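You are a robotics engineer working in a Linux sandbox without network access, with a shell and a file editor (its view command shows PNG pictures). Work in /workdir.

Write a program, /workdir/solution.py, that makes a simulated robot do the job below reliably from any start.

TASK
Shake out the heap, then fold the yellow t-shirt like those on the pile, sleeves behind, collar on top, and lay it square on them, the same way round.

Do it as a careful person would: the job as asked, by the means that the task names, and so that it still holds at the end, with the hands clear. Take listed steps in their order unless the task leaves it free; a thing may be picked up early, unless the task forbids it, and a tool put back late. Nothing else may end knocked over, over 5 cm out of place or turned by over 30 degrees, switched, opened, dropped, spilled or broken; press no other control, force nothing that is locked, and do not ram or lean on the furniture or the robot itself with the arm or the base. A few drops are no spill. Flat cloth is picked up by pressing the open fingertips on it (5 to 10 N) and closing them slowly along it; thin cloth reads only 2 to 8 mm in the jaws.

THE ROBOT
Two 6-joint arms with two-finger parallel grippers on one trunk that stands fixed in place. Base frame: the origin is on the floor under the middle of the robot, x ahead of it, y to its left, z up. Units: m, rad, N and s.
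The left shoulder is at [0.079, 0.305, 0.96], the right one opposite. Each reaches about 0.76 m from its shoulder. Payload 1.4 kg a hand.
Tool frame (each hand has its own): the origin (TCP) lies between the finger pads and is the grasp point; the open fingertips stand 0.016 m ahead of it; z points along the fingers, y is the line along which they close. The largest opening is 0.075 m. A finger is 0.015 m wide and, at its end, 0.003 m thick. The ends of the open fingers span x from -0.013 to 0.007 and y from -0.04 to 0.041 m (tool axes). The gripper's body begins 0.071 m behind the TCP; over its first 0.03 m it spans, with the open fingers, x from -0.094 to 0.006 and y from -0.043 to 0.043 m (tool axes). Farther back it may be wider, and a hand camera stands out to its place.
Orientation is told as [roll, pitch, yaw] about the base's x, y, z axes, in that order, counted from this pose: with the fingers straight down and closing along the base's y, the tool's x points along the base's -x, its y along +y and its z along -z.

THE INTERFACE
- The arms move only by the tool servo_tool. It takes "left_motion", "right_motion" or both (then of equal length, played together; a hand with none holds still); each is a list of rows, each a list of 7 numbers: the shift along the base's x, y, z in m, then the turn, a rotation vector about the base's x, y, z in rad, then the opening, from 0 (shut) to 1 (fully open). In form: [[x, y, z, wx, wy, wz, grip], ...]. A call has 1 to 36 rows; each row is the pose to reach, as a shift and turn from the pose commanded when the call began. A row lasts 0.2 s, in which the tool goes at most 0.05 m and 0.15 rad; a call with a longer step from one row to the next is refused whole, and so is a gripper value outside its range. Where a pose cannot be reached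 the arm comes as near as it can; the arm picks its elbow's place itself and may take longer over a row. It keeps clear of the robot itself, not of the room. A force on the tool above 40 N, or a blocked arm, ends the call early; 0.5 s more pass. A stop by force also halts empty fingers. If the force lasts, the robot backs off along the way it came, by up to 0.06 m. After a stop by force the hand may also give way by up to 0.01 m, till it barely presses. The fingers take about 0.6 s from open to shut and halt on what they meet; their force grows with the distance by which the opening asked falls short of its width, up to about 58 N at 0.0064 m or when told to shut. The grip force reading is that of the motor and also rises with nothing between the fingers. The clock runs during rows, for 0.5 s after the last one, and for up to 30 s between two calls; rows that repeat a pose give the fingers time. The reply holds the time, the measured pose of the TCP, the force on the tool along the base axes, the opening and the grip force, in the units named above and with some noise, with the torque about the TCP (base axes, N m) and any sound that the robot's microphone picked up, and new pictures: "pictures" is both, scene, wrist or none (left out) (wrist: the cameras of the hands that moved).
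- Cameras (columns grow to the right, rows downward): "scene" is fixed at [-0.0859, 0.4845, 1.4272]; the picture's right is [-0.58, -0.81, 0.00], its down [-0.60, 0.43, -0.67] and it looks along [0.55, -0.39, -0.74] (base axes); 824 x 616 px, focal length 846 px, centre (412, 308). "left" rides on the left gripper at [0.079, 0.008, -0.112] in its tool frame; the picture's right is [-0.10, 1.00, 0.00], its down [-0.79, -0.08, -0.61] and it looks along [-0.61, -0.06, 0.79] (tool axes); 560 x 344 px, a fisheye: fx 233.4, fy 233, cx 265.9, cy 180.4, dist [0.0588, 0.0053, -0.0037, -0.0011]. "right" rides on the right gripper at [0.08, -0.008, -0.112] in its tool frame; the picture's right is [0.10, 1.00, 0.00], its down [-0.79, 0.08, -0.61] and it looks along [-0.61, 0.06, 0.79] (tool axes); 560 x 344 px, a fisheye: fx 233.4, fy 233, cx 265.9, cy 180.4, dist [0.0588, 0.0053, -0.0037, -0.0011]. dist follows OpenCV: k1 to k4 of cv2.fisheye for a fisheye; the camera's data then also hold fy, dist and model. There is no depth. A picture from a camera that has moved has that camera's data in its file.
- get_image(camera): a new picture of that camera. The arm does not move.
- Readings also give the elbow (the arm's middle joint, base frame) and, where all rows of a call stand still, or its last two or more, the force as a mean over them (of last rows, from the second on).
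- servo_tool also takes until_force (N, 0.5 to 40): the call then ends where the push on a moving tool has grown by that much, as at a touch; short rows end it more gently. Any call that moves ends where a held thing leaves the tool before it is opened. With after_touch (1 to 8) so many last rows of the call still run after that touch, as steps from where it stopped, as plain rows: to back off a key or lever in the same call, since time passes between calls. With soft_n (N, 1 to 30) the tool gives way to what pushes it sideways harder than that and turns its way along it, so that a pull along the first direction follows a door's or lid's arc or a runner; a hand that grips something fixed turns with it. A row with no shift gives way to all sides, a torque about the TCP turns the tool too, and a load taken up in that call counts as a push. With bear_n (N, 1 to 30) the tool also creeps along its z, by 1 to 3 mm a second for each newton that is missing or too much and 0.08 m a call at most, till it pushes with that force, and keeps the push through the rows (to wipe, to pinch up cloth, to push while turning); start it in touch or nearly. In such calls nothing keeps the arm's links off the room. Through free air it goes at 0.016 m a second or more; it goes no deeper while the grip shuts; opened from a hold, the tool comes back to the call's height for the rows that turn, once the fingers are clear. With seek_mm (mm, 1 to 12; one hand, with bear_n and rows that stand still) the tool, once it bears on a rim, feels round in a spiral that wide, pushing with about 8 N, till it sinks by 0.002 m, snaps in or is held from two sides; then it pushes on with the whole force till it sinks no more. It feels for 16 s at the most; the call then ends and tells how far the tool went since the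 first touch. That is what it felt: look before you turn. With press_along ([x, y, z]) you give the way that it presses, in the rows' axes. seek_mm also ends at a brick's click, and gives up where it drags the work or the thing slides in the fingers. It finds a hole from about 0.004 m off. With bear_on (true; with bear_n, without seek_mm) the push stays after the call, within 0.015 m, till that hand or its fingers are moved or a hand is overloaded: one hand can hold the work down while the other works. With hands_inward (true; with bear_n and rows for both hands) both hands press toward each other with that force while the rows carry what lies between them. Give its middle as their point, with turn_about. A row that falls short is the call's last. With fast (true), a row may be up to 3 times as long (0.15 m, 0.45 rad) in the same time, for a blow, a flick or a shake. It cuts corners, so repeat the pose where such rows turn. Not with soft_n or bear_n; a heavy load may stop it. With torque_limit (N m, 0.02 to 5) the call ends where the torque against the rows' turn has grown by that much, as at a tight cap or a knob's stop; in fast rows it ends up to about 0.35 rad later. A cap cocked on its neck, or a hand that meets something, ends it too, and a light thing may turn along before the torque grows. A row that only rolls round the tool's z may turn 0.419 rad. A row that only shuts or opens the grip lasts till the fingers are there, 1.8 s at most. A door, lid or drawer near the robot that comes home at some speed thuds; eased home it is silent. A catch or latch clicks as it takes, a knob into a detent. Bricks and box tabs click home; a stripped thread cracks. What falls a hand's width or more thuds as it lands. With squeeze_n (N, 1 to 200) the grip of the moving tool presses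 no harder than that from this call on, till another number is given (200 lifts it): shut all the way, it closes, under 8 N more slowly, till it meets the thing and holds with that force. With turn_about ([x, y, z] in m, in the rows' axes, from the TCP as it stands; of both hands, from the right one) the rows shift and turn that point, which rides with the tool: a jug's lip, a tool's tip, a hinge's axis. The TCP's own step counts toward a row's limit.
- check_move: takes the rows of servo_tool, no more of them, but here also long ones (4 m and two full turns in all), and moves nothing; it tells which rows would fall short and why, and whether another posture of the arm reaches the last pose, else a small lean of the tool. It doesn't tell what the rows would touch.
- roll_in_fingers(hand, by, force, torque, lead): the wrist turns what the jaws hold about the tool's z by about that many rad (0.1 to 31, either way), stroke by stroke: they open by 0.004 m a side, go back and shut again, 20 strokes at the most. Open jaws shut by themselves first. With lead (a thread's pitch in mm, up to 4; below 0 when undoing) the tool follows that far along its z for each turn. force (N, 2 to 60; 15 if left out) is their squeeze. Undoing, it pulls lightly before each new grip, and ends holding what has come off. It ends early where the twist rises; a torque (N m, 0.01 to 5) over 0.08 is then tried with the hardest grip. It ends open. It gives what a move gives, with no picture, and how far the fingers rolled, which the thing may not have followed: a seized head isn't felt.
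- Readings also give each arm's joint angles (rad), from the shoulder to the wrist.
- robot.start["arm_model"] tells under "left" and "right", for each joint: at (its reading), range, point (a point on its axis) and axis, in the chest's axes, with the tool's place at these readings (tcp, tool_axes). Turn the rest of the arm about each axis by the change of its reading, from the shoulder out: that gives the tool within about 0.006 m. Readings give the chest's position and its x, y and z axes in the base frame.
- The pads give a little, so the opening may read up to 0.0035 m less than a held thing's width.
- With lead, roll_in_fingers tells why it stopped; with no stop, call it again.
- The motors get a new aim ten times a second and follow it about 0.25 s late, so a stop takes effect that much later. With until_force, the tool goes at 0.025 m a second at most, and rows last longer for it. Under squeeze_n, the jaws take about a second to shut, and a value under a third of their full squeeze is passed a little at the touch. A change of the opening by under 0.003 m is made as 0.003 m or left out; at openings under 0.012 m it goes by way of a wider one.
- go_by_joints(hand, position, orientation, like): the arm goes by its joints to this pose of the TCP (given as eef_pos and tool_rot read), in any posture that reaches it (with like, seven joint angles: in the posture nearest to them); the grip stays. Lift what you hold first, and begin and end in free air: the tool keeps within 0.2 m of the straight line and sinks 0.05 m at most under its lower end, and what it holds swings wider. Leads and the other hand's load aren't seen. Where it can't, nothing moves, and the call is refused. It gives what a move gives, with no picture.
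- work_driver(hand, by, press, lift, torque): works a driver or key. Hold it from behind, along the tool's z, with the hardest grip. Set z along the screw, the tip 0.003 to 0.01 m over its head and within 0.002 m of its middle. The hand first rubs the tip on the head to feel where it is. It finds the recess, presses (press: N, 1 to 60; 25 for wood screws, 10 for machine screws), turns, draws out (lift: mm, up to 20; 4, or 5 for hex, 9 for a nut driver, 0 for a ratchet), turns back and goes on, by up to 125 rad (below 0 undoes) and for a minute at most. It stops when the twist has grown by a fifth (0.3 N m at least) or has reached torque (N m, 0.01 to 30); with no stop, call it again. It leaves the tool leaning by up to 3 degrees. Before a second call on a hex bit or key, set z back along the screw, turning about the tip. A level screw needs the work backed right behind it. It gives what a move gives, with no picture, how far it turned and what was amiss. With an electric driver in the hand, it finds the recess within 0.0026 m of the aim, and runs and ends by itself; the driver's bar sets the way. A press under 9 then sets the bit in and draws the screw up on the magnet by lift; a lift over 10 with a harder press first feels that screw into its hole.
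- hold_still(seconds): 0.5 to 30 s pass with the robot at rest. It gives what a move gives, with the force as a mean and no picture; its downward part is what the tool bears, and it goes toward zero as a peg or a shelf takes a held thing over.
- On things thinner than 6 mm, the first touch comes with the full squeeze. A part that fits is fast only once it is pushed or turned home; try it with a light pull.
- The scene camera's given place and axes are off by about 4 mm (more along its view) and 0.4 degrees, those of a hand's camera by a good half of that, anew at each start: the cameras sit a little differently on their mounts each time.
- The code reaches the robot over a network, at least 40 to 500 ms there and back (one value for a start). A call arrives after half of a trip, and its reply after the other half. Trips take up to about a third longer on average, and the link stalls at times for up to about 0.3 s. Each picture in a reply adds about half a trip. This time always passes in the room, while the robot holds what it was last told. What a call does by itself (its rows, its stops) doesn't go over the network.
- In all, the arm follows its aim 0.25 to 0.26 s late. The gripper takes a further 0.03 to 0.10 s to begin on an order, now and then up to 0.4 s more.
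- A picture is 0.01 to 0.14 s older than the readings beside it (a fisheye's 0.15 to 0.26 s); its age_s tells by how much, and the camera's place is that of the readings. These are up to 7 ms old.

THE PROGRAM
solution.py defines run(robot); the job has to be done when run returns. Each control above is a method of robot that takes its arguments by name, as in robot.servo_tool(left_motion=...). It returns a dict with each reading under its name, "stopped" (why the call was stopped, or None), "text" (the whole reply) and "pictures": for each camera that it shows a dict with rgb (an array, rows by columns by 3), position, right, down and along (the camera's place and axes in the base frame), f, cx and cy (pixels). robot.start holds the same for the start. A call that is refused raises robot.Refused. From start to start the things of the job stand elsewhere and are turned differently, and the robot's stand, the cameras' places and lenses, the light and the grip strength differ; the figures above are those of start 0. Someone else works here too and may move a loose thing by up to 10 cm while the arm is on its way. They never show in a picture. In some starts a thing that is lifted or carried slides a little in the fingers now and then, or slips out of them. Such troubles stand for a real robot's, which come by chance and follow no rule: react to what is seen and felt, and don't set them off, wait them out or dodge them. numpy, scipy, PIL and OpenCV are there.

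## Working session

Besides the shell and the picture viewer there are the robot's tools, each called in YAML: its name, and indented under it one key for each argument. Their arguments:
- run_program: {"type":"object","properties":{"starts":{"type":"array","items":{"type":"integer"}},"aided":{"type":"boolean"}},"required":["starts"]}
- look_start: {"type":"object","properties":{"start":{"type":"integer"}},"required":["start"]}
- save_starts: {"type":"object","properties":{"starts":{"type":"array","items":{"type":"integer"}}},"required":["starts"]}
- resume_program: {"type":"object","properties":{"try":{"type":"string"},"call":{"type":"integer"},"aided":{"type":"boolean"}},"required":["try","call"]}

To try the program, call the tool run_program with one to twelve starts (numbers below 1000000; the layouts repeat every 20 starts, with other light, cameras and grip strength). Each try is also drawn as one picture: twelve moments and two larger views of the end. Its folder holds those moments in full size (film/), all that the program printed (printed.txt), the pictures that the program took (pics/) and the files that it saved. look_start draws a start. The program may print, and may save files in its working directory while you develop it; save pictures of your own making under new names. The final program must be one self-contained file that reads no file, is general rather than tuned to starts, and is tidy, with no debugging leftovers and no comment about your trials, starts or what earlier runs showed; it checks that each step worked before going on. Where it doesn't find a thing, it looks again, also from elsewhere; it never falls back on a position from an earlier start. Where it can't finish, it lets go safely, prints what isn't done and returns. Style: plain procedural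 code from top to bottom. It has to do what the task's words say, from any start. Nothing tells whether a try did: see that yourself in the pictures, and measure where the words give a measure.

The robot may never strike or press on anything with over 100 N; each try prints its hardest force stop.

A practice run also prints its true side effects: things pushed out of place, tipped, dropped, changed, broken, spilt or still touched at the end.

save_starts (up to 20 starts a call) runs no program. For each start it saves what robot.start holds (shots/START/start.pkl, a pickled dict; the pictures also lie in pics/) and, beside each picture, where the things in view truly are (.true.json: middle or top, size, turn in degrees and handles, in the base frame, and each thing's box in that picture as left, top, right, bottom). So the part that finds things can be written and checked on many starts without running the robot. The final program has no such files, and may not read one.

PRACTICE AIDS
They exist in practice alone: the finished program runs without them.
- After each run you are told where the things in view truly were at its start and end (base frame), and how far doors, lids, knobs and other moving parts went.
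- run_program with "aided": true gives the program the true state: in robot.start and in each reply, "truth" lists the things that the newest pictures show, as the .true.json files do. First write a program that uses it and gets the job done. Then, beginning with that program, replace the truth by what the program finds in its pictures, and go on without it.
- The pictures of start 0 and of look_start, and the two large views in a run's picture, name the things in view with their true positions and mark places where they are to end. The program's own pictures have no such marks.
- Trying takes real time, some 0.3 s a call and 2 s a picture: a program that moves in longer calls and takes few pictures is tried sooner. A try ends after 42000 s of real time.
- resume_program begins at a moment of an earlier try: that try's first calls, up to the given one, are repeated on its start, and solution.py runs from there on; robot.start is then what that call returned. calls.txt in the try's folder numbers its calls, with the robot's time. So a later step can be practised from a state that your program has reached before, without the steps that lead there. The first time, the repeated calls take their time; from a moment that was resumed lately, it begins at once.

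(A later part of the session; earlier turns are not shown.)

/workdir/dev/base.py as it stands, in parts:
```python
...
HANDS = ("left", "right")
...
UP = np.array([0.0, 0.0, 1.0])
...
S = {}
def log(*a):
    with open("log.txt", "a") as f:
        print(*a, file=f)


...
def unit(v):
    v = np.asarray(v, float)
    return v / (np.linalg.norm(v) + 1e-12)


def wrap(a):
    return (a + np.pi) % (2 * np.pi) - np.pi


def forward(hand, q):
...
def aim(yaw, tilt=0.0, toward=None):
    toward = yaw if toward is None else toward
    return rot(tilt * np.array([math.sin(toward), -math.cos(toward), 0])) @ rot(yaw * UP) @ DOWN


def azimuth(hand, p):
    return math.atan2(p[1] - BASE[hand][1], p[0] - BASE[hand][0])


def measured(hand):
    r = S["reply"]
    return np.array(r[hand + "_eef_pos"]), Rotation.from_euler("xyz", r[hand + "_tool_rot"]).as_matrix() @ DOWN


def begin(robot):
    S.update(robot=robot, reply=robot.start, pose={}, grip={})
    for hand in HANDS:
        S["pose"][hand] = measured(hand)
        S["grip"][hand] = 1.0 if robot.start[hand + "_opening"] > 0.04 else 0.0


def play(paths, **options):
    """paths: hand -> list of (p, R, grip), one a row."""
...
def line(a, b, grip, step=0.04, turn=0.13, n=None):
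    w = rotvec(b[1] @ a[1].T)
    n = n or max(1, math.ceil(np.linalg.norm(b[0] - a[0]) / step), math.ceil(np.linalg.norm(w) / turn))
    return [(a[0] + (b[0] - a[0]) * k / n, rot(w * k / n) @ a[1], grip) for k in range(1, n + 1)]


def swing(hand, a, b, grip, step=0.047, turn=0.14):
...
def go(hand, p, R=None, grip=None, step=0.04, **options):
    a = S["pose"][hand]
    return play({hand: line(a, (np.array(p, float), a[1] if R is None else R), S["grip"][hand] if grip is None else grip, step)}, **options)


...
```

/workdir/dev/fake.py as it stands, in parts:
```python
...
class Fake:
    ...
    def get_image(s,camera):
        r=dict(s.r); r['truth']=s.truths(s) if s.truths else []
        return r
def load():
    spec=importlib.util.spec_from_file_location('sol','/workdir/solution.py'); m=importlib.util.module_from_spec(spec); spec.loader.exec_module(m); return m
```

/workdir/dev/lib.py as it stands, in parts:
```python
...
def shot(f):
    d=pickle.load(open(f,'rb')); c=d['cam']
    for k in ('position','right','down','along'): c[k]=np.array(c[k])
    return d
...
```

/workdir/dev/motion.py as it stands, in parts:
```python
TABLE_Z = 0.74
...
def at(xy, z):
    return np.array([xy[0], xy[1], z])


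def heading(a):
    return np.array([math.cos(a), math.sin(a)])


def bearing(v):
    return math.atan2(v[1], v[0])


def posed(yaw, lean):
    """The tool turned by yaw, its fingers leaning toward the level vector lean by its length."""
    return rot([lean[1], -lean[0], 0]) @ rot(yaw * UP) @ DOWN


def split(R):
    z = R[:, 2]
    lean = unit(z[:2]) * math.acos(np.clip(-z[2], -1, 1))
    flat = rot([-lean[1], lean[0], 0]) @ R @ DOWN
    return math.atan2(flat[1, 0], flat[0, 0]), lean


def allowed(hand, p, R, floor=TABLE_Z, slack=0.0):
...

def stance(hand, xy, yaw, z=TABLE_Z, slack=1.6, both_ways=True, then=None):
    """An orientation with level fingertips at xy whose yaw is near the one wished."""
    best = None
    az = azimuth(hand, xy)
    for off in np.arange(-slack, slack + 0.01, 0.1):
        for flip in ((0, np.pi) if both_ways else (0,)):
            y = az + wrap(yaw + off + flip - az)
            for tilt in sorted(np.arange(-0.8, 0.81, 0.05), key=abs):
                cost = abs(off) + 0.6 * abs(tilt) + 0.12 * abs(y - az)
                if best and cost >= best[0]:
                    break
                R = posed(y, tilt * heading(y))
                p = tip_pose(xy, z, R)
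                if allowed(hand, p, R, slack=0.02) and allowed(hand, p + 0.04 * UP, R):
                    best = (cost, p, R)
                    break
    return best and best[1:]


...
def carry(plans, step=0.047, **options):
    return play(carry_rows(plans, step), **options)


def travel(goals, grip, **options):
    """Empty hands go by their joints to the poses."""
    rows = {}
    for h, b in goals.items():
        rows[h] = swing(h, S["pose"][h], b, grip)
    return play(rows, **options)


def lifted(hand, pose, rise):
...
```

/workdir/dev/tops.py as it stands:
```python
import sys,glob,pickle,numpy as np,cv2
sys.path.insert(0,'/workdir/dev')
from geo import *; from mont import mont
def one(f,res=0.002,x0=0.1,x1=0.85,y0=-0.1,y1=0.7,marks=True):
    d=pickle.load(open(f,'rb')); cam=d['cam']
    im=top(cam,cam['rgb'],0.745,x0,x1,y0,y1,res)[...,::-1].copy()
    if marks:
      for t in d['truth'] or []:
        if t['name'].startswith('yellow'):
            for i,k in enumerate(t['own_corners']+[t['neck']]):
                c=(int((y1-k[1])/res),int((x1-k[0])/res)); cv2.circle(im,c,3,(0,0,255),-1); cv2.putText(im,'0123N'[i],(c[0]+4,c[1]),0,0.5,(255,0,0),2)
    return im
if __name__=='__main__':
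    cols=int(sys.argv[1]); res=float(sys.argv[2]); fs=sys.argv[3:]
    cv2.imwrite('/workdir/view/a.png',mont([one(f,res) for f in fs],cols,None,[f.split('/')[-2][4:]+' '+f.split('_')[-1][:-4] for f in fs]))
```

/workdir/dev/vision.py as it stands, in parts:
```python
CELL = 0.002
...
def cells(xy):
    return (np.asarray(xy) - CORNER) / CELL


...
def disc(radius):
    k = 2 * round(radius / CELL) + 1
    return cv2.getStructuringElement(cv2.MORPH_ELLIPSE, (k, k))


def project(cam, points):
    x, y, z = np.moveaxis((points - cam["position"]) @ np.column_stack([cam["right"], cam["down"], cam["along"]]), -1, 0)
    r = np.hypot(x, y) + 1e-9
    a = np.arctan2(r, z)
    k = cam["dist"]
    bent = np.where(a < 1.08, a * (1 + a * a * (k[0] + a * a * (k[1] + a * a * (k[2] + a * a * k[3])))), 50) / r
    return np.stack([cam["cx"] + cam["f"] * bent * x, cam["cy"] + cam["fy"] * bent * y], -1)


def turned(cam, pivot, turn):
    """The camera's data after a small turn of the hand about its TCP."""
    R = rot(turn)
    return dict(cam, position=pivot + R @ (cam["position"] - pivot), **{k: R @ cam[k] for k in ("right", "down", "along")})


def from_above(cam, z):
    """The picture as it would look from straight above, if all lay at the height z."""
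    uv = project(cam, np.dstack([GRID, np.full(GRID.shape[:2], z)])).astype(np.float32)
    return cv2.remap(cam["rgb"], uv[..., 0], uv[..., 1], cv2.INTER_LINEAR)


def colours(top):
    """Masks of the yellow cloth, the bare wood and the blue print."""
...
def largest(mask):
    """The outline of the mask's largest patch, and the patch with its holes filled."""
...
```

View /workdir/view/a.png

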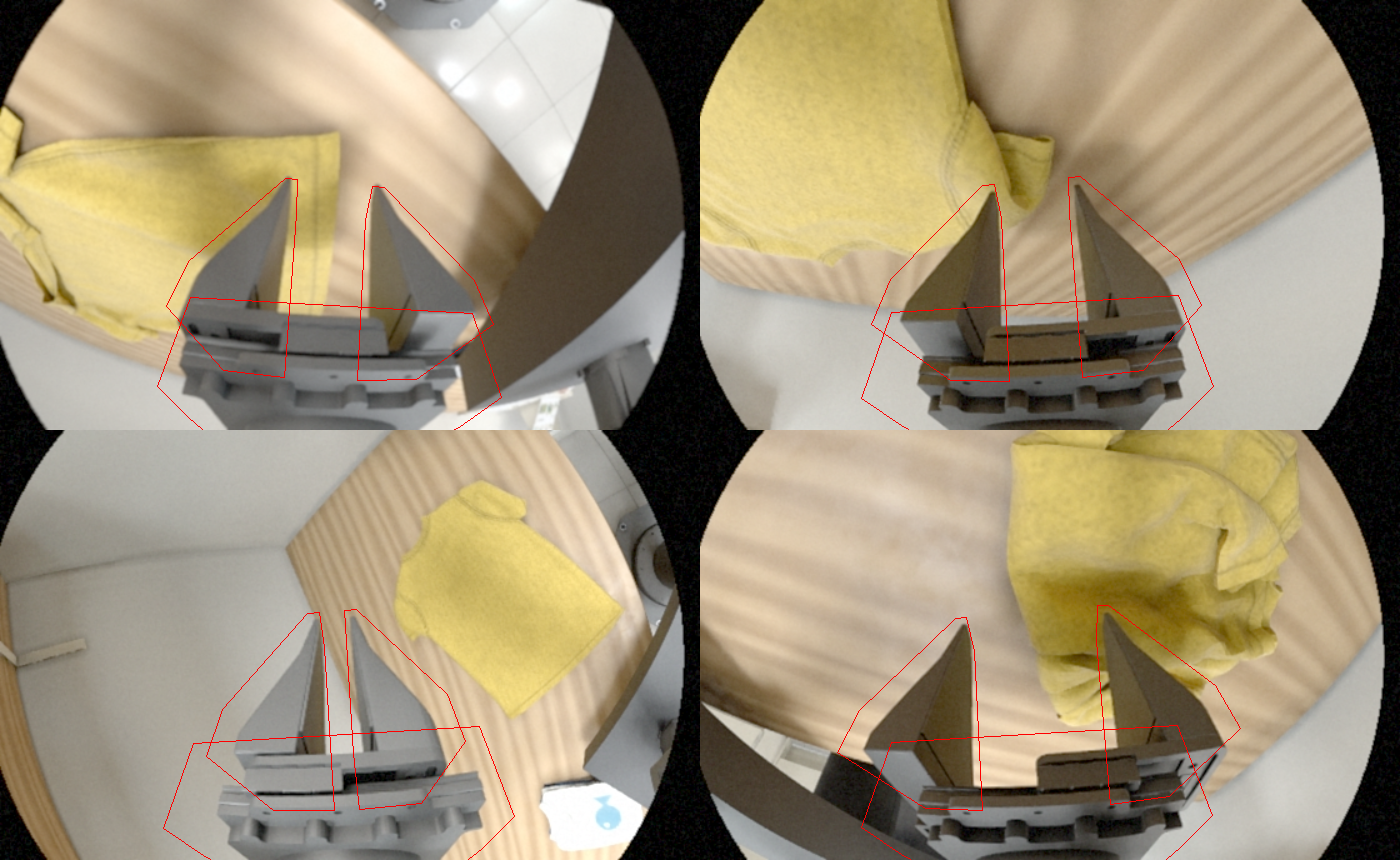

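```bash
cd /workdir; cat >> dev/vision.py <<'E'


FINGER = np.array([[0.008, -0.001, 0.018], [0.008, 0.005, 0.018], [-0.014, -0.001, 0.018], [-0.014, 0.005, 0.018], [0.008, -0.001, -0.065],
                   [0.008, 0.03, -0.045], [0.008, 0.03, -0.065], [-0.07, -0.001, -0.05], [-0.07, 0.03, -0.05]])
PALM = np.array([[x, y, z] for x in (0.008, -0.02, -0.09) for y in (-0.046, 0.046) for z in (-0.06, -0.085)])


def picture(hand, tag=""):
    """A new picture from the hand's camera, with the gripper blacked out."""
    r = S["reply"] = S["robot"].get_image(camera=hand)
    cam = dict(r["pictures"][hand])
    cam.update({k: np.array(cam[k], float) for k in ("position", "right", "down", "along")})
    keep(hand, tag, r)
    p, R = measured(hand)
    cam["rgb"] = np.array(cam["rgb"])
    finger = FINGER + [0, r[hand + "_opening"] / 2, 0]
    for part in (finger, finger * [1, -1, 1], PALM):
        cv2.fillConvexPoly(cam["rgb"], cv2.convexHull(np.int32(project(cam, p + part @ R.T, 3))), (0, 0, 0))
    return dict(cam, tcp=p)


def shift_of(view, close, xy, reach=0.05):
    """How far the cloth round xy lies in a close picture from where the wide view puts it."""
    yellow, wood, blue = colours(from_above(close, view["z"]))
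    half, more = round(0.11 / CELL), round(reach / CELL)
    window = lambda m, r: cv2.getRectSubPix(m.astype(np.float32), (2 * r + 1, 2 * r + 1), tuple(np.round(cells(xy))))
    bell = np.exp(-0.5 * (np.arange(-half, half + 1) * CELL / 0.05) ** 2).astype(np.float32)
    votes = (window(yellow | blue, half) - window(wood, half)) * np.outer(bell, bell)
    fit = cv2.matchTemplate(window(view["patch"], half + more), votes, cv2.TM_CCORR)
    off = -np.stack(np.meshgrid(*[np.arange(-more, more + 1) * CELL] * 2), -1)
    fit -= (off ** 2).sum(-1) * 4e4
    return off.reshape(-1, 2)[fit.argmax()]


def learn(view, xy, shift, doubt):
    """Refines the estimate of how the overview camera is really turned."""
    ray, arm = at(xy, view["z"]) - view["cam"]["position"], at(xy, view["z"]) - view["cam"]["tcp"]
    moves = np.cross(np.eye(3), arm)
    J = (moves - np.outer(moves[:, 2] / ray[2], ray))[:, :2].T
    S["weight"] = S["weight"] + J.T @ J / doubt ** 2
    S["evidence"] = S["evidence"] + J.T @ (shift + J @ view["turn"]) / doubt ** 2


def read_view(cam, z):
    turn = np.linalg.solve(S["weight"], S["evidence"])
    top = from_above(turned(cam, cam["tcp"], turn), z)
    yellow, wood, blue = colours(top)
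    outline, patch = largest(yellow)
    outline, patch = largest(yellow | (blue & (cv2.dilate(patch, disc(0.02)) > 0)))
    return dict(cam=cam, z=z, turn=turn, top=top, outline=outline, patch=patch, wood=wood, blue=blue & (patch > 0))
E
python3 - <<'E'
import re
s=open('/workdir/dev/vision.py').read()
s=s.replace("def project(cam, points):","def project(cam, points, widest=1.08):").replace("a < 1.08","a < widest")
open('/workdir/dev/vision.py','w').write(s)
s=open('/workdir/dev/motion.py').read()
s=s.replace("both_ways=True, then=None):","both_ways=True, lean=(0, 0)):")
s=s.replace("""            for tilt in sorted(np.arange(-0.8, 0.81, 0.05), key=abs):
                cost = abs(off) + 0.6 * abs(tilt) + 0.12 * abs(y - az)
""","""            wish = heading(y) @ lean
            for tilt in sorted(np.arange(-0.8, 0.81, 0.05), key=lambda t: abs(t - wish)):
                cost = abs(off) + 0.6 * abs(tilt - wish) + 0.12 * abs(y - az)
""")
open('/workdir/dev/motion.py','w').write(s)
s=open('/workdir/dev/base.py').read()
s=s.replace("S.update(robot=robot, reply=robot.start, pose={}, grip={})","S.update(robot=robot, reply=robot.start, pose={}, grip={}, weight=np.eye(3) / 0.05 ** 2, evidence=np.zeros(3))")
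open('/workdir/dev/base.py','w').write(s)
E
cat > dev/act2.py <<'E'


import pickle
PARK = (np.array([0.5, -0.14, 0.97]), aim(0.35, 0.3))
VIEW = np.array([-0.12, -0.04, 1.02, 1.38, -0.07, -1.88])
PILE_VIEW = np.array([1.18, 0.269, 1.238, 1.345, 0.646, 0.887])
OPEN = 0.075
LEANS = sorted(([x, y] for x in np.arange(-2, 2, 0.08) for y in np.arange(-2, 2, 0.08)), key=np.linalg.norm)[:1400]


def keep(hand, tag, r):
    for t in r.get("truth", []):
        if t["name"].startswith("yellow"):
            S["truth"] = t
        if "white" in t["name"]:
            S["pile"] = t
    S["n"] = S.get("n", 0) + 1
    d = dict(hand=hand, cam=r["pictures"][hand], truth=r.get("truth"), tag=tag, t=r["t"], turn=np.linalg.solve(S["weight"], S["evidence"]))
    if hand != "scene":
        d.update(pose=measured(hand), q=r[hand + "_joint angles"], opening=r[hand + "_opening"])
    pickle.dump(d, open("shot_%03d_%02d_%s_%s.pkl" % (int(r["t"]), S["n"], hand, tag), "wb"))
    t = S.get("truth", {})
    log("SNAP", tag, hand, t.get("own_corners"), t.get("neck"), t.get("lies_open"), t.get("top_z"))


def snap(hand, tag):
    keep(hand, tag, S["robot"].get_image(camera=hand))


def overview(tag, z=0.004):
    travel({"right": PARK, "left": forward("left", VIEW)}, 0.1)
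    return read_view(picture("left", tag), TABLE_Z + z)


def end_pose(hand, xy, yaw, z, lean=(0, 0)):
    """A pose over xy at the height z, or else just above it, whose lean is the nearest to the one wished."""
    az = azimuth(hand, xy)
    yaw = az + float(np.clip(wrap(yaw - az), -1.8, 1.8))
    for dz in np.arange(0, 0.2, 0.015):
        for e in LEANS:
            R = posed(yaw, np.add(lean, e))
            if allowed(hand, at(xy, z + dz), R, slack=0.01):
                return at(xy, z + dz), R
    raise ValueError((hand, xy))


def pinch(view, grasps, opening=0.04, bite=0.022, z=TABLE_Z, press=5, lean=0.0, doubt=0.01, both_ways=True):
    """grasps: hand -> (a point on the cloth's edge, the way into the cloth). Gives where each edge point truly was."""
    g = opening / OPEN
    middle = np.mean([v[0] for v in grasps.values()], axis=0)
    poses, rows, found = {}, {}, {}
    for h, (edge, way) in grasps.items():
        poses[h] = stance(h, edge + (bite - opening / 2) * way, bearing(way) + np.pi / 2, z, lean=lean * unit(middle - edge), both_ways=both_ways)
        high = lifted(h, poses[h], 0.11)
        rows[h] = swing(h, S["pose"][h], high, g) + line(high, lifted(h, poses[h], 0.06), g, 0.03)
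    log("PINCH", grasps, {h: split(v[1]) for h, v in poses.items()})
    play(rows)
    for h, (edge, way) in grasps.items():
        shift = shift_of(view, picture(h, "hover"), edge)
        learn(view, edge, shift, doubt if h == "left" else 2 * doubt)
        log("shift", h, shift, np.linalg.solve(S["weight"], S["evidence"]))
        found[h] = edge + shift
        p, R = poses[h]
        axis = unit(R[:2, 1]) * np.sign(R[:2, 1] @ way)
        near = p + at(shift, 0) - 0.009 * R[:, 2]
        sweep = at(opening / 2 * axis, 0)
        rows[h] = line(S["pose"][h], (near, R), g, n=3) + [(near, R, g)] * 4 + [(near + sweep * min(1, f + 0.33), R, g * (1 - f)) for f in (0.33, 0.67, 1)]
    play(rows, bear_n=press)
    for h in poses:
        snap(h, "shut")
    return found


def release(hands, away=(0, 0), opening=0.035):
    rows, g = {}, opening / OPEN
    for h in hands:
        p, R = S["pose"][h]
        yaw, lean = split(R)
        q = p - 0.025 * R[:, 2] + at(away, 0)
        out = end_pose(h, q[:2], yaw, q[2], lean)
        up = end_pose(h, q[:2], yaw, q[2] + 0.08, split(out[1])[1])
        rows[h] = [(p + k * 0.001 * UP, R, g) for k in (1, 2, 3)] + line((p + 0.003 * UP, R), out, g, 0.02) + line(out, up, g)
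    play(rows)


def turn_over(hands, way, span, rise=0.8, z_end=0.016, lean=0.6, step=0.03):
    """Carries the held edge in an arc by span along way, and lets it go."""
    plans = {}
    for h in hands:
        p, R = S["pose"][h]
        yaw, tilt = split(R)
        tip = p + 0.016 * R[:, 2]
        kept = tilt - (tilt @ way) * way if len(hands) > 1 else np.zeros(2)
        end = end_pose(h, tip[:2] + span * way, yaw, tip[2] + z_end + 0.016, kept - lean * way)[1]
        points = []
        for a in np.linspace(0, np.pi, 7)[1:]:
            t = tip + at(span / 2 * (1 - math.cos(a)) * way, rise * span / 2 * math.sin(a) + z_end * a / np.pi)
            points.append(t - 0.016 * unit(R[:, 2] + (end[:, 2] - R[:, 2]) * a / np.pi))
        e = end_pose(h, points[-1][:2], yaw, points[-1][2], split(end)[1])
        plans[h] = (points[:-1] + [e[0]], e[1])
    carry(plans, step=step)
    for h in hands:
        snap(h, "over")
    release(hands, 0.01 * way)
E
cat > dev/e8.py <<'E'


def local(outline, frame):
    hem, a = frame
    return (outline - hem) @ np.array([[-a[1], a[0]], a]).T


def world(uw, frame):
    hem, a = frame
    return hem + np.asarray(uw) @ np.array([[-a[1], a[0]], a])


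def outermost(view, frame, side, w0, w1):
    uw = local(view["outline"], frame)
    uw = uw[(uw[:, 1] > w0) & (uw[:, 1] < w1)]
    u = side * uw[:, 0]
    return np.array([side * u.max(), np.median(uw[u > u.max() - 0.005, 1])])


def run(robot):
    begin(robot)
    t0 = time.time()
    try:
        view = read_view(picture("left", "begin"), TABLE_Z + 0.004)
        K = np.array(S["truth"]["own_corners"])[:, :2]
        c = unit(K[1] - K[0])
        a = np.array([c[1], -c[0]])
        frame = ((K[0] + K[1]) / 2, a)
        for s in (1, -1):
            tip = outermost(view, frame, s, 0.26, 0.36)
            edge = pinch(view, {"left": (world(tip, frame), -s * c)})["left"]
            u = s * local(edge, frame)[0]
            log("sleeve", tip, u)
            turn_over(["left"], -s * c, 2 * (u - 0.022 - 0.092), z_end=0.018)
            view = overview("sleeve")
            tip = outermost(view, frame, s, 0.012, 0.035)
            edge = pinch(view, {"left": (world([tip[0], 0.022], frame), -s * c)})["left"]
            u = s * local(edge, frame)[0]
            log("corner", tip, u)
            turn_over(["left"], -s * c, 2 * (u - 0.022 - 0.092) + 0.015, z_end=0.014)
            view = overview("corner")
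        uw = local(view["outline"], frame)
        grasps = {}
        for h, s in (("left", 1), ("right", -1)):
            u = outermost(view, frame, s, 0.0, 0.04)[0] - s * 0.018
            grasps[h] = (world([u, uw[np.abs(uw[:, 0] - u) < 0.008, 1].min()], frame), a)
        pinch(view, grasps, lean=0.45)
        turn_over(HANDS, a, 0.36, rise=0.7, z_end=0.022, lean=0.3, step=0.04)
        view = overview("half", 0.015)
    except Exception as e:
        import traceback
        log(traceback.format_exc())
        print(repr(e))
    print(round(time.time() - t0))
E
cat > dev/mk.sh <<'E'
#!/bin/bash
cd /workdir/dev; f=""; for n in base motion vision act2 "$@"; do f="$f $n.py"; done; cat $f > ../solution.py
E
chmod +x dev/mk.sh; dev/mk.sh e8; cat /tmp/dry/d7.py; cat > /tmp/dry/d8.py <<'E'
import sys,os; sys.path.insert(0,'/workdir/dev'); os.chdir('/tmp/dry')
from fake import *; from lib import shot
m=load(); d=shot('/workdir/runs/009_start10/shot_198_09_left_laid.pkl')
r=Fake(m,10,lambda s:d['truth'])
r.r['pictures']={'left':d['cam'],'right':d['cam'],'scene':d['cam']}
m.shift_of=lambda *a:np.zeros(2)
for h,v in (('left',d['pose']),('right',m.PARK)):
    r.pose[h]=v; r.start[h+'_eef_pos']=r.r[h+'_eef_pos']=list(v[0]); r.start[h+'_tool_rot']=r.r[h+'_tool_rot']=list(Rt.from_matrix(v[1]@m.DOWN).as_euler('xyz'))
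r.r['left_opening']=0.015
open('log.txt','w'); m.run(r); print(''.join(l for l in open('log.txt') if not l.startswith('SNAP')))
E
python3 /tmp/dry/d8.py | cut -c1-230; rm -f /tmp/dry/*.pkl
```

```text
import sys; sys.path.insert(0,'/workdir/dev')
import fake, numpy as np
m=fake.load()
for s in (0,11,13,16,17):
  f=fake.Fake(m,s,lambda s:[dict(name='folded white t-shirt',centre=[0.05,0.58,0.77],yaw=-40,tilt=0)])
  m.run(f); print(f.r['t'])
1
PINCH {'left': (array([0.604, 0.411]), array([-0.324, -0.946]))} {'left': (-0.32962440742074123, array([ 0.284, -0.097]))}
  t=4.3 (0.0s real) left to [0.597 0.412 0.817] err [0. 0. 0.] [ 0.  0. -0.] F [-0.2, 0.0, -0.3] open 0.015 0.1   
shift left [0. 0.] [0. 0. 0.]
  t=7.0 (0.0s real) left to [0.588 0.394 0.766] err [0. 0. 0.] [-0. -0. -0.] F [-0.2, 0.0, -0.3] open 0.015 0.1   
sleeve [0.188 0.291] 0.18848582542184297
  t=9.3 (0.0s real) left to [0.541 0.243 0.782] err [0. 0. 0.] [ 0. -0. -0.] F [-0.2, 0.0, -0.3] open 0.015 0.1   
  t=11.4 (0.0s real) left to [0.533 0.22  0.883] err [0. 0. 0.] [0. 0. 0.] F [-0.2, 0.0, -0.3] open 0.015 0.1   
  t=15.9 (0.0s real) right to [ 0.5  -0.14  0.97] err [0. 0. 0.] [ 0. -0. -0.] F [-1.0, -1.0, -1.1] open 0.0749 0.0   
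  t=15.9 (0.0s real) left to [0.407 0.204 1.251] err [0. 0. 0.] [ 0.  0. -0.] F [-0.2, 0.0, -0.3] open 0.015 0.1   
PINCH {'left': (array([0.341, 0.471]), array([-0.324, -0.946]))} {'left': (-0.3296244074207416, array([ 0., -0.]))}
  t=20.4 (0.0s real) left to [0.337 0.47  0.816] err [0. 0. 0.] [-0.  0.  0.] F [-0.2, 0.0, -0.3] open 0.015 0.1   
shift left [0. 0.] [0. 0. 0.]
  t=23.1 (0.0s real) left to [0.331 0.451 0.765] err [0. 0. 0.] [-0. -0.  0.] F [-0.2, 0.0, -0.3] open 0.015 0.1   
corner [0.16  0.023] 0.15980211724668267
  t=25.0 (0.0s real) left to [0.293 0.342 0.776] err [0. 0. 0.] [0. 0. 0.] F [-0.2, 0.0, -0.3] open 0.015 0.1   
  t=27.1 (0.0s real) left to [0.285 0.319 0.877] err [0. 0. 0.] [-0. -0.  0.] F [-0.2, 0.0, -0.3] open 0.015 0.1   
  t=31.6 (0.0s real) right to [ 0.5  -0.14  0.97] err [0. 0. 0.] [ 0. -0. -0.] F [-1.0, -1.0, -1.1] open 0.0749 0.0   
  t=31.6 (0.0s real) left to [0.407 0.204 1.251] err [0. 0. 0.] [-0.  0.  0.] F [-0.2, 0.0, -0.3] open 0.015 0.1   
PINCH {'left': (array([0.481, 0.044]), array([0.324, 0.946]))} {'left': (-0.3296244074207424, array([ 0.047, -0.016]))}
  t=35.9 (0.0s real) left to [0.478 0.047 0.816] err [0. 0. 0.] [ 0. -0. -0.] F [-0.2, 0.0, -0.3] open 0.015 0.1   
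shift left [0. 0.] [0. 0. 0.]
  t=38.6 (0.0s real) left to [0.484 0.066 0.765] err [0. 0. 0.] [ 0. -0. -0.] F [-0.2, 0.0, -0.3] open 0.015 0.1   
sleeve [-0.199  0.293] 0.19874423494282026
  t=41.1 (0.0s real) left to [0.54  0.235 0.781] err [0. 0. 0.] [0. 0. 0.] F [-0.2, 0.0, -0.3] open 0.015 0.1   
  t=43.2 (0.0s real) left to [0.544 0.258 0.882] err [0. 0. 0.] [-0.  0.  0.] F [-0.2, 0.0, -0.3] open 0.015 0.1   
  t=47.1 (0.0s real) right to [ 0.5  -0.14  0.97] err [0. 0. 0.] [ 0. -0. -0.] F [-1.0, -1.0, -1.1] open 0.0749 0.0   
  t=47.1 (0.0s real) left to [0.407 0.204 1.251] err [0. 0. 0.] [0. 0. 0.] F [-0.2, 0.0, -0.3] open 0.015 0.1   
PINCH {'left': (array([0.238, 0.171]), array([0.324, 0.946]))} {'left': (-0.32962440742074245, array([-0.095,  0.032]))}
  t=51.6 (0.0s real) left to [0.237 0.174 0.817] err [0. 0. 0.] [ 0.  0. -0.] F [-0.2, 0.0, -0.3] open 0.015 0.1   
shift left [0. 0.] [0. 0. 0.]
  t=54.3 (0.0s real) left to [0.245 0.192 0.766] err [0. 0. 0.] [-0. -0.  0.] F [-0.2, 0.0, -0.3] open 0.015 0.1   
corner [-0.157  0.024] 0.15696362529184907
  t=56.0 (0.0s real) left to [0.279 0.297 0.777] err [0. 0. 0.] [-0. -0.  0.] F [-0.2, 0.0, -0.3] open 0.015 0.1   
  t=58.1 (0.0s real) left to [0.287 0.32  0.878] err [0. 0. 0.] [ 0.  0. -0.] F [-0.2, 0.0, -0.3] open 0.015 0.1   
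  t=62.4 (0.0s real) right to [ 0.5  -0.14  0.97] err [0. 0. 0.] [ 0. -0. -0.] F [-1.0, -1.0, -1.1] open 0.0749 0.0   
  t=62.4 (0.0s real) left to [0.407 0.204 1.251] err [0. 0. 0.] [0. 0. 0.] F [-0.2, 0.0, -0.3] open 0.015 0.1   
PINCH {'left': (array([0.297, 0.469]), array([ 0.946, -0.324])), 'right': (array([0.202, 0.202]), array([ 0.946, -0.324]))} {'left': (1.2411719193741553, array([-0.146, -0.426])), 'right': (1.6411719193741556, array([-0.032,  0.44
  t=66.1 (0.0s real) left to [0.3   0.473 0.82 ] err [0. 0. 0.] [-0.  0.  0.] F [-0.2, 0.0, -0.3] open 0.015 0.1   
  t=66.1 (0.0s real) right to [0.205 0.192 0.817] err [ 0. -0.  0.] [-0. -0. -0.] F [-1.0, -1.0, -1.1] open 0.0749 0.0   
shift left [0. 0.] [0. 0. 0.]
shift right [0. 0.] [0. 0. 0.]
  t=68.8 (0.0s real) left to [0.321 0.47  0.768] err [0. 0. 0.] [ 0. -0. -0.] F [-0.2, 0.0, -0.3] open 0.015 0.1   
  t=68.8 (0.0s real) right to [0.225 0.189 0.766] err [0. 0. 0.] [-0.  0. -0.] F [-1.0, -1.0, -1.1] open 0.0749 0.0   
  t=72.1 (0.0s real) left to [0.652 0.351 0.79 ] err [0. 0. 0.] [-0. -0. -0.] F [-0.2, 0.0, -0.3] open 0.015 0.1   
  t=72.1 (0.0s real) right to [0.562 0.07  0.786] err [0. 0. 0.] [ 0. -0.  0.] F [-1.0, -1.0, -1.1] open 0.0749 0.0   
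  t=74.2 (0.0s real) left to [0.651 0.353 0.891] err [0. 0. 0.] [ 0.  0. -0.] F [-0.2, 0.0, -0.3] open 0.015 0.1   
  t=74.2 (0.0s real) right to [0.568 0.052 0.885] err [0. 0. 0.] [ 0. -0. -0.] F [-1.0, -1.0, -1.1] open 0.0749 0.0   
  t=77.3 (0.0s real) right to [ 0.5  -0.14  0.97] err [0. 0. 0.] [0. 0. 0.] F [-1.0, -1.0, -1.1] open 0.0749 0.0   
  t=77.3 (0.0s real) left to [0.407 0.204 1.251] err [0. 0. 0.] [0. 0. 0.] F [-0.2, 0.0, -0.3] open 0.015 0.1   
```

resume_program:
  try: "009_start10"
  call: 115
  aided: true

```text
start 10: the program ran to its end; ended at 199 s after 1 calls; force stops 0; side effects: none; picture: runs/011_start10/film.png
truly, at the start (base frame, m): yellow t-shirt middle [0.326, 0.348, 0.767], its own corners (two of the hem, then the upper outer ends) [[0.378, 0.322, 0.742], [0.368, 0.405, 0.742], [0.347, 0.444, 0.741], [0.355, 0.261, 0.741]], the middle of its top edge [0.234, 0.397, 0.749], 20% lying open; folded white t-shirt middle [0.048, 0.572, 0.771], turned -40.0 degrees; folded blue t-shirt middle [0.05, 0.586, 0.75], turned -42.0 degrees
truly, at the end (base frame, m): yellow t-shirt middle [0.478, 0.255, 0.745], its own corners (two of the hem, then the upper outer ends) [[0.216, 0.175, 0.742], [0.32, 0.479, 0.752], [0.618, 0.407, 0.741], [0.523, 0.088, 0.741]], the middle of its top edge [0.662, 0.19, 0.742], 94% lying open
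KeyError('t')
2
```

```bash
cd /workdir; R=$(ls -d runs/* | tail -1); echo $R; cut -c1-210 $R/log.txt | grep -v "SNAP \(hover\|shut\)"; python3 dev/tops.py 3 0.0018 $R/shot_*begin* $R/shot_*sleeve* $R/shot_*corner* $R/shot_*half*
```

```text
runs/011_start10
Traceback (most recent call last):
  File "solution.py", line 563, in run
    view = read_view(picture("left", "begin"), TABLE_Z + 0.004)
                     ~~~~~~~^^^^^^^^^^^^^^^^^
  File "solution.py", line 398, in picture
    keep(hand, tag, r)
    ~~~~^^^^^^^^^^^^^^
  File "solution.py", line 453, in keep
    d = dict(hand=hand, cam=r["pictures"][hand], truth=r.get("truth"), tag=tag, t=r["t"], turn=np.linalg.solve(S["weight"], S["evidence"]))
                                                                                  ~^^^^^
KeyError: 't'
Traceback (most recent call last):
  File "/workdir/dev/tops.py", line 15, in <module>
    cv2.imwrite('/workdir/view/a.png',mont([one(f,res) for f in fs],cols,None,[f.split('/')[-2][4:]+' '+f.split('_')[-1][:-4] for f in fs]))
                                            ~~~^^^^^^^
  File "/workdir/dev/tops.py", line 5, in one
    d=pickle.load(open(f,'rb')); cam=d['cam']
                  ~~~~^^^^^^^^
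FileNotFoundError: [Errno 2] No such file or directory: 'runs/011_start10/shot_*begin*'
```

View /workdir/view/a.png

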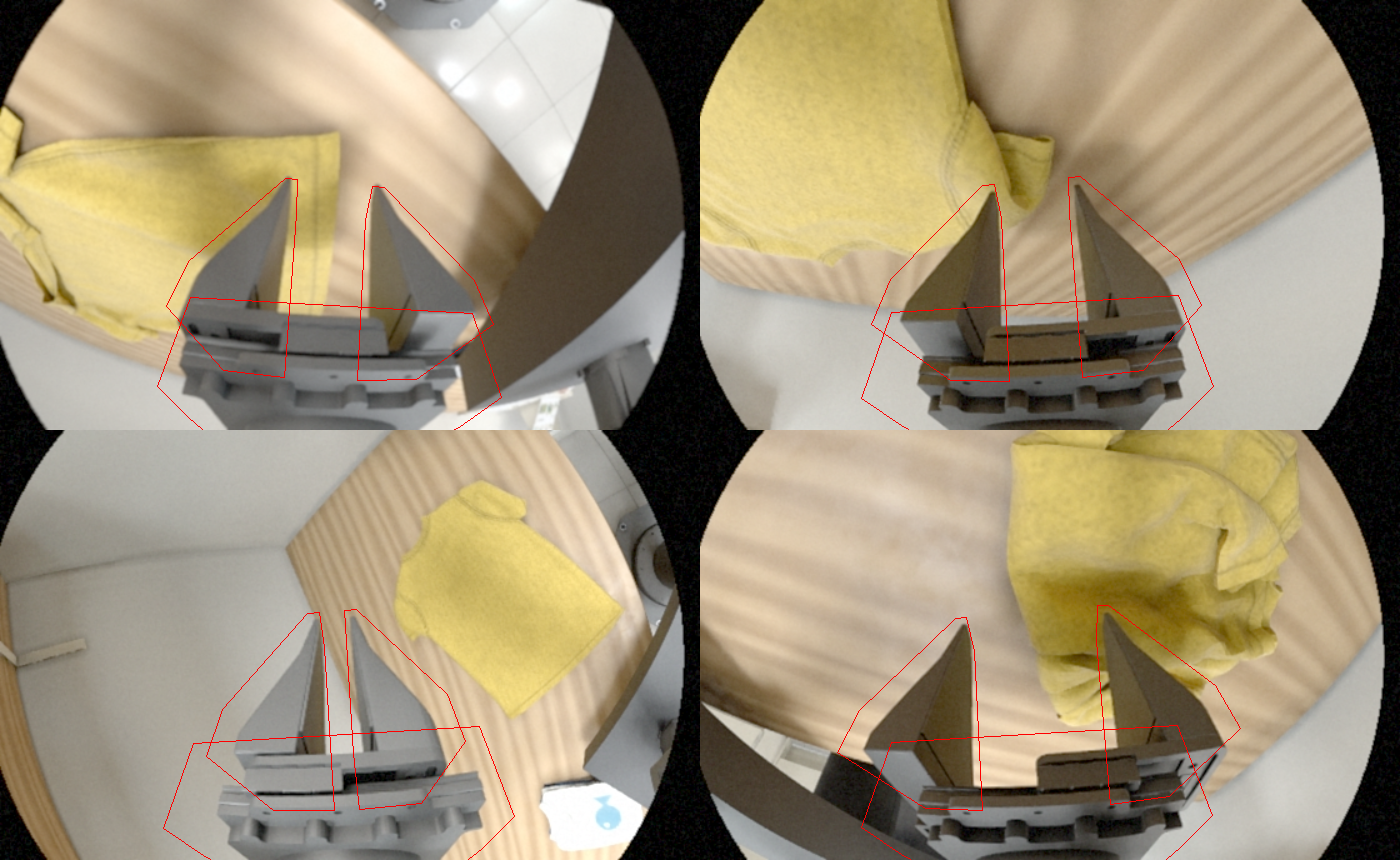

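```bash
cd /workdir; sed -i 's/r = S\["reply"\] = S\["robot"\].get_image(camera=hand)/r = S["robot"].get_image(camera=hand)/; s/r\[hand + "_opening"\] \/ 2/S["reply"][hand + "_opening"] \/ 2/' dev/vision.py
python3 - <<'E'
s=open('/workdir/dev/act2.py').read()
s=s.replace('''    S["n"] = S.get("n", 0) + 1
''','''    S["n"] = S.get("n", 0) + 1
    r = {**S["reply"], **r}
''')
open('/workdir/dev/act2.py','w').write(s)
s=open('/workdir/dev/fake.py').read()
s=s.replace("r=dict(s.r); r['truth']","r=dict(pictures=s.r['pictures']); r['truth']")
open('/workdir/dev/fake.py','w').write(s)
E
dev/mk.sh e8; python3 /tmp/dry/d8.py | tail -2 | cut -c1-200; rm -f /tmp/dry/*.pkl
```

```text
  t=77.1 (0.0s real) left to [0.407 0.204 1.251] err [0. 0. 0.] [-0.  0.  0.] F [-0.2, 0.0, -0.3] open 0.015 0.1   
```

resume_program:
  try: "009_start10"
  call: 115
  aided: true

```text
start 10: the program ran to its end; ended at 288 s after 49 calls; force stops 0; side effects: none; picture: runs/012_start10/film.png
truly, at the start (base frame, m): yellow t-shirt middle [0.326, 0.348, 0.767], its own corners (two of the hem, then the upper outer ends) [[0.378, 0.322, 0.742], [0.368, 0.405, 0.742], [0.347, 0.444, 0.741], [0.355, 0.261, 0.741]], the middle of its top edge [0.234, 0.397, 0.749], 20% lying open; folded white t-shirt middle [0.048, 0.572, 0.771], turned -40.0 degrees; folded blue t-shirt middle [0.05, 0.586, 0.75], turned -42.0 degrees
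truly, at the end (base frame, m): yellow t-shirt middle [0.53, 0.236, 0.753], its own corners (two of the hem, then the upper outer ends) [[0.619, 0.149, 0.768], [0.435, 0.171, 0.78], [0.592, 0.407, 0.741], [0.547, 0.168, 0.757]], the middle of its top edge [0.664, 0.192, 0.742], 42% lying open
544
```

```bash
cd /workdir; R=$(ls -d runs/* | tail -1); echo $R; cut -c1-210 $R/log.txt | grep -v "SNAP \(hover\|shut\)"; python3 dev/tops.py 3 0.0018 $(ls $R/shot_* | grep -E "begin|sleeve|corner|half")
```

```text
runs/012_start10
SNAP begin left [[0.216, 0.175, 0.742], [0.32, 0.479, 0.752], [0.618, 0.407, 0.741], [0.523, 0.088, 0.741]] [0.662, 0.19, 0.742] 0.94 0.768
PINCH {'left': (array([0.604, 0.41 ]), array([-0.324, -0.946]))} {'left': (-0.32962440742074156, array([ 0.284, -0.097]))}
  t=202.8 (6.1s real) left to [0.596 0.411 0.817] err [0.001 0.    0.002] [-0.    -0.013  0.008] F [5.9, -0.4, 0.0] open 0.0399 0.0   
shift left [0.012 0.006] [ 0.008 -0.016 -0.003]
  t=204.8 (8.1s real) left to [0.599 0.399 0.766] err [ 0.005  0.016 -0.015] [-0.005  0.019  0.   ] F [3.7, 0.1, -2.4] open 0.0399 0.2  ["row 5 (row 5: the arm can't take that pose from this posture; short by 0
sleeve [0.187 0.291] 0.19675231076404937
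  t=207.5 (21.8s real) left to [0.551 0.248 0.766] err [0.001 0.003 0.001] [ 0.004  0.004 -0.014] F [-10.9, 5.1, 1.9] open 0.0 0.0   
SNAP over left [[0.216, 0.176, 0.742], [0.323, 0.475, 0.753], [0.612, 0.41, 0.741], [0.523, 0.087, 0.741]] [0.662, 0.19, 0.742] 0.94 0.767
  t=209.8 (11.8s real) left to [0.544 0.228 0.868] err [-0.001  0.001 -0.003] [0.008 0.005 0.011] F [6.5, -3.6, -1.4] open 0.035 0.1   
  t=214.4 (6.7s real) right to [ 0.5  -0.14  0.97] err [-0.    -0.     0.001] [ 0.002  0.002 -0.   ] F [2.3, 0.2, 1.3] open 0.0068 0.1   
  t=214.4 (6.7s real) left to [0.407 0.204 1.251] err [ 0.005 -0.002  0.003] [ 0.014 -0.002  0.015] F [2.6, -1.5, 6.2] open 0.0072 0.0   
SNAP sleeve left [[0.216, 0.176, 0.742], [0.323, 0.475, 0.753], [0.612, 0.409, 0.741], [0.523, 0.087, 0.741]] [0.662, 0.19, 0.742] 0.94 0.767
PINCH {'left': (array([0.343, 0.478]), array([-0.324, -0.946]))} {'left': (-0.3296244074207415, array([ 0., -0.]))}
  t=219.4 (6.1s real) left to [0.339 0.477 0.816] err [-0.002 -0.002  0.001] [-0.001  0.003  0.01 ] F [0.1, -0.6, 2.1] open 0.0403 0.0   
shift left [ 0.008 -0.012] [-0.003 -0.028  0.007]
  t=223.6 (33.5s real) left to [0.341 0.446 0.765] err [-0.     0.005 -0.009] [ 0.019  0.004 -0.007] F [-3.2, -1.1, 7.2] open 0.0023 22.8   
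corner [0.167 0.023] 0.1580093854856806
  t=225.7 (20.3s real) left to [0.304 0.345 0.767] err [ 0.001 -0.004 -0.002] [-0.026 -0.003 -0.008] F [1.0, 0.9, 3.5] open 0.0023 22.2   
SNAP over left [[0.216, 0.175, 0.742], [0.293, 0.353, 0.762], [0.591, 0.407, 0.741], [0.523, 0.087, 0.741]] [0.662, 0.19, 0.742] 0.82 0.769
  t=228.1 (15.3s real) left to [0.298 0.318 0.866] err [-0.003  0.002 -0.001] [0.013 0.001 0.004] F [0.4, -1.3, -3.8] open 0.0353 0.1   
  t=232.5 (6.3s real) right to [ 0.5  -0.14  0.97] err [-0.001  0.    -0.   ] [0.001 0.003 0.003] F [-1.2, -0.7, -1.6] open 0.0068 0.0   
  t=232.5 (6.3s real) left to [0.407 0.204 1.251] err [ 0.002 -0.001 -0.   ] [ 0.005 -0.006  0.005] F [-3.8, -1.5, -6.8] open 0.008 0.0   
SNAP corner left [[0.216, 0.175, 0.742], [0.288, 0.345, 0.756], [0.592, 0.407, 0.741], [0.523, 0.087, 0.741]] [0.662, 0.19, 0.742] 0.83 0.769
PINCH {'left': (array([0.465, 0.049]), array([0.324, 0.946]))} {'left': (-0.32962440742074184, array([ 0., -0.]))}
  t=237.1 (6.0s real) left to [0.463 0.052 0.816] err [-0.001 -0.001  0.002] [ 0.003 -0.001  0.009] F [-0.9, 0.0, 3.1] open 0.0403 0.0   
shift left [0.012 0.006] [-0.002 -0.038  0.023]
  t=241.3 (35.6s real) left to [0.481 0.077 0.765] err [-0.003  0.002 -0.006] [ 0.008  0.009 -0.002] F [6.6, -3.8, 7.8] open 0.0023 26.2   
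sleeve [-0.199  0.276] 0.18983037424249397
  t=243.8 (27.0s real) left to [0.528 0.231 0.775] err [ 0.002  0.001 -0.005] [ 0.007 -0.005  0.009] F [1.9, 0.1, 1.4] open 0.0023 26.3   
SNAP over left [[0.243, 0.27, 0.757], [0.288, 0.344, 0.756], [0.592, 0.407, 0.741], [0.543, 0.171, 0.761]] [0.663, 0.191, 0.742] 0.65 0.769
  t=246.2 (19.8s real) left to [0.534 0.255 0.871] err [-0.001 -0.001 -0.003] [-0.006 -0.002 -0.012] F [12.6, 1.8, 0.0] open 0.0353 0.0   
  t=250.3 (6.0s real) right to [ 0.5  -0.14  0.97] err [-0. -0.  0.] [-0.     0.001  0.002] F [5.5, 2.7, 1.2] open 0.0068 0.1   
  t=250.3 (6.0s real) left to [0.407 0.204 1.251] err [ 0.001 -0.001  0.002] [ 0.001 -0.003 -0.001] F [2.7, -0.1, 5.9] open 0.0087 0.0   
SNAP sleeve left [[0.241, 0.265, 0.76], [0.288, 0.344, 0.756], [0.591, 0.407, 0.741], [0.543, 0.17, 0.761]] [0.663, 0.191, 0.742] 0.65 0.77
PINCH {'left': (array([0.253, 0.216]), array([0.324, 0.946]))} {'left': (-0.32962440742074106, array([-0.047,  0.016]))}
  t=255.1 (6.8s real) left to [0.252 0.218 0.817] err [ 0.001 -0.     0.002] [-0.003 -0.002  0.014] F [-0.3, -0.3, 1.7] open 0.0399 0.0   
shift left [-0.002  0.004] [-0.001 -0.036  0.02 ]
  t=260.4 (52.9s real) left to [0.257 0.241 0.766] err [-0.001  0.001 -0.006] [ 0.015  0.006 -0.01 ] F [0.5, 0.5, 9.1] open 0.0034 26.6   
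corner [-0.11   0.025] 0.10711572271659445
  t=262.3 (24.2s real) left to [0.258 0.253 0.771] err [ 0.003 -0.002 -0.002] [-0.002 -0.006  0.018] F [-3.0, -1.0, 2.9] open 0.0034 25.6   
SNAP over left [[0.245, 0.269, 0.763], [0.289, 0.346, 0.755], [0.591, 0.407, 0.741], [0.542, 0.17, 0.761]] [0.663, 0.191, 0.742] 0.63 0.769
  t=264.6 (24.2s real) left to [0.268 0.274 0.869] err [-0.002 -0.002 -0.   ] [-0.012  0.004 -0.006] F [-0.3, 0.0, -2.8] open 0.0353 0.1   
  t=269.0 (6.7s real) right to [ 0.5  -0.14  0.97] err [-0.  0.  0.] [-0.001 -0.002  0.004] F [-1.2, -1.4, -1.4] open 0.0068 0.1   
  t=269.0 (6.7s real) left to [0.407 0.204 1.251] err [0.001 0.002 0.   ] [ 0.003  0.003 -0.01 ] F [1.8, 0.7, 4.5] open 0.0068 0.1   
SNAP corner left [[0.246, 0.281, 0.761], [0.289, 0.345, 0.755], [0.591, 0.407, 0.741], [0.542, 0.17, 0.761]] [0.663, 0.191, 0.742] 0.64 0.77
PINCH {'left': (array([0.284, 0.397]), array([ 0.946, -0.324])), 'right': (array([0.232, 0.261]), array([ 0.946, -0.324]))} {'left': (1.241171919374155, array([-0.146, -0.426])), 'right': (1.2411719193741553, a
  t=272.9 (5.2s real) left to [0.287 0.4   0.82 ] err [-0.    -0.     0.001] [0.009 0.004 0.009] F [0.6, -1.3, 2.2] open 0.0399 0.1   
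  t=272.9 (5.2s real) right to [0.23  0.251 0.817] err [-0.    -0.001  0.001] [0.009 0.004 0.001] F [0.5, 2.0, 2.1] open 0.0399 0.0   
shift left [-0.   -0.01] [-0.004 -0.037  0.024]
shift right [-0. -0.] [-0.004 -0.037  0.024]
  t=278.2 (58.4s real) left to [0.308 0.387 0.768] err [-0.002 -0.011 -0.003] [-0.046  0.001  0.009] F [-1.5, -0.8, 8.9] open 0.0 30.8   
  t=278.2 (58.4s real) right to [0.248 0.241 0.766] err [0.005 0.011 0.   ] [ 0.027 -0.02  -0.004] F [1.2, 5.3, 9.3] open 0.0023 26.6   
  t=282.2 (42.3s real) left to [0.639 0.258 0.787] err [ 0.002  0.006 -0.004] [ 0.041 -0.004  0.002] F [-5.7, -0.6, 2.0] open 0.0 31.0   
  t=282.2 (42.3s real) right to [0.591 0.13  0.783] err [-0.007 -0.008 -0.008] [-0.032  0.025 -0.001] F [-10.9, -6.4, 2.1] open 0.0023 26.8   
SNAP over left [[0.602, 0.143, 0.787], [0.441, 0.169, 0.782], [0.592, 0.407, 0.741], [0.549, 0.166, 0.753]] [0.664, 0.192, 0.742] 0.42 0.79
SNAP over right [[0.602, 0.143, 0.787], [0.441, 0.169, 0.782], [0.592, 0.407, 0.741], [0.549, 0.166, 0.753]] [0.664, 0.192, 0.742] 0.42 0.79
  t=284.7 (29.5s real) left to [0.642 0.269 0.885] err [-0.001  0.002 -0.006] [0.004 0.006 0.005] F [5.5, 0.3, -2.6] open 0.035 0.1   
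  t=284.7 (29.5s real) right to [0.586 0.101 0.87 ] err [ 0.004 -0.001 -0.007] [-0.006 -0.004 -0.006] F [-4.0, -1.4, -2.6] open 0.0353 0.0   
  t=287.8 (4.2s real) right to [ 0.5  -0.14  0.97] err [-0.001  0.002  0.005] [ 0.013 -0.008  0.013] F [-2.2, -2.3, -2.0] open 0.0076 0.2   
  t=287.8 (4.2s real) left to [0.407 0.204 1.251] err [-0.001 -0.002  0.003] [-0.002 -0.003 -0.004] F [2.4, 0.8, 5.8] open 0.008 0.0   
SNAP half left [[0.619, 0.149, 0.768], [0.435, 0.171, 0.78], [0.592, 0.407, 0.741], [0.547, 0.168, 0.757]] [0.664, 0.192, 0.742] 0.42 0.785
```

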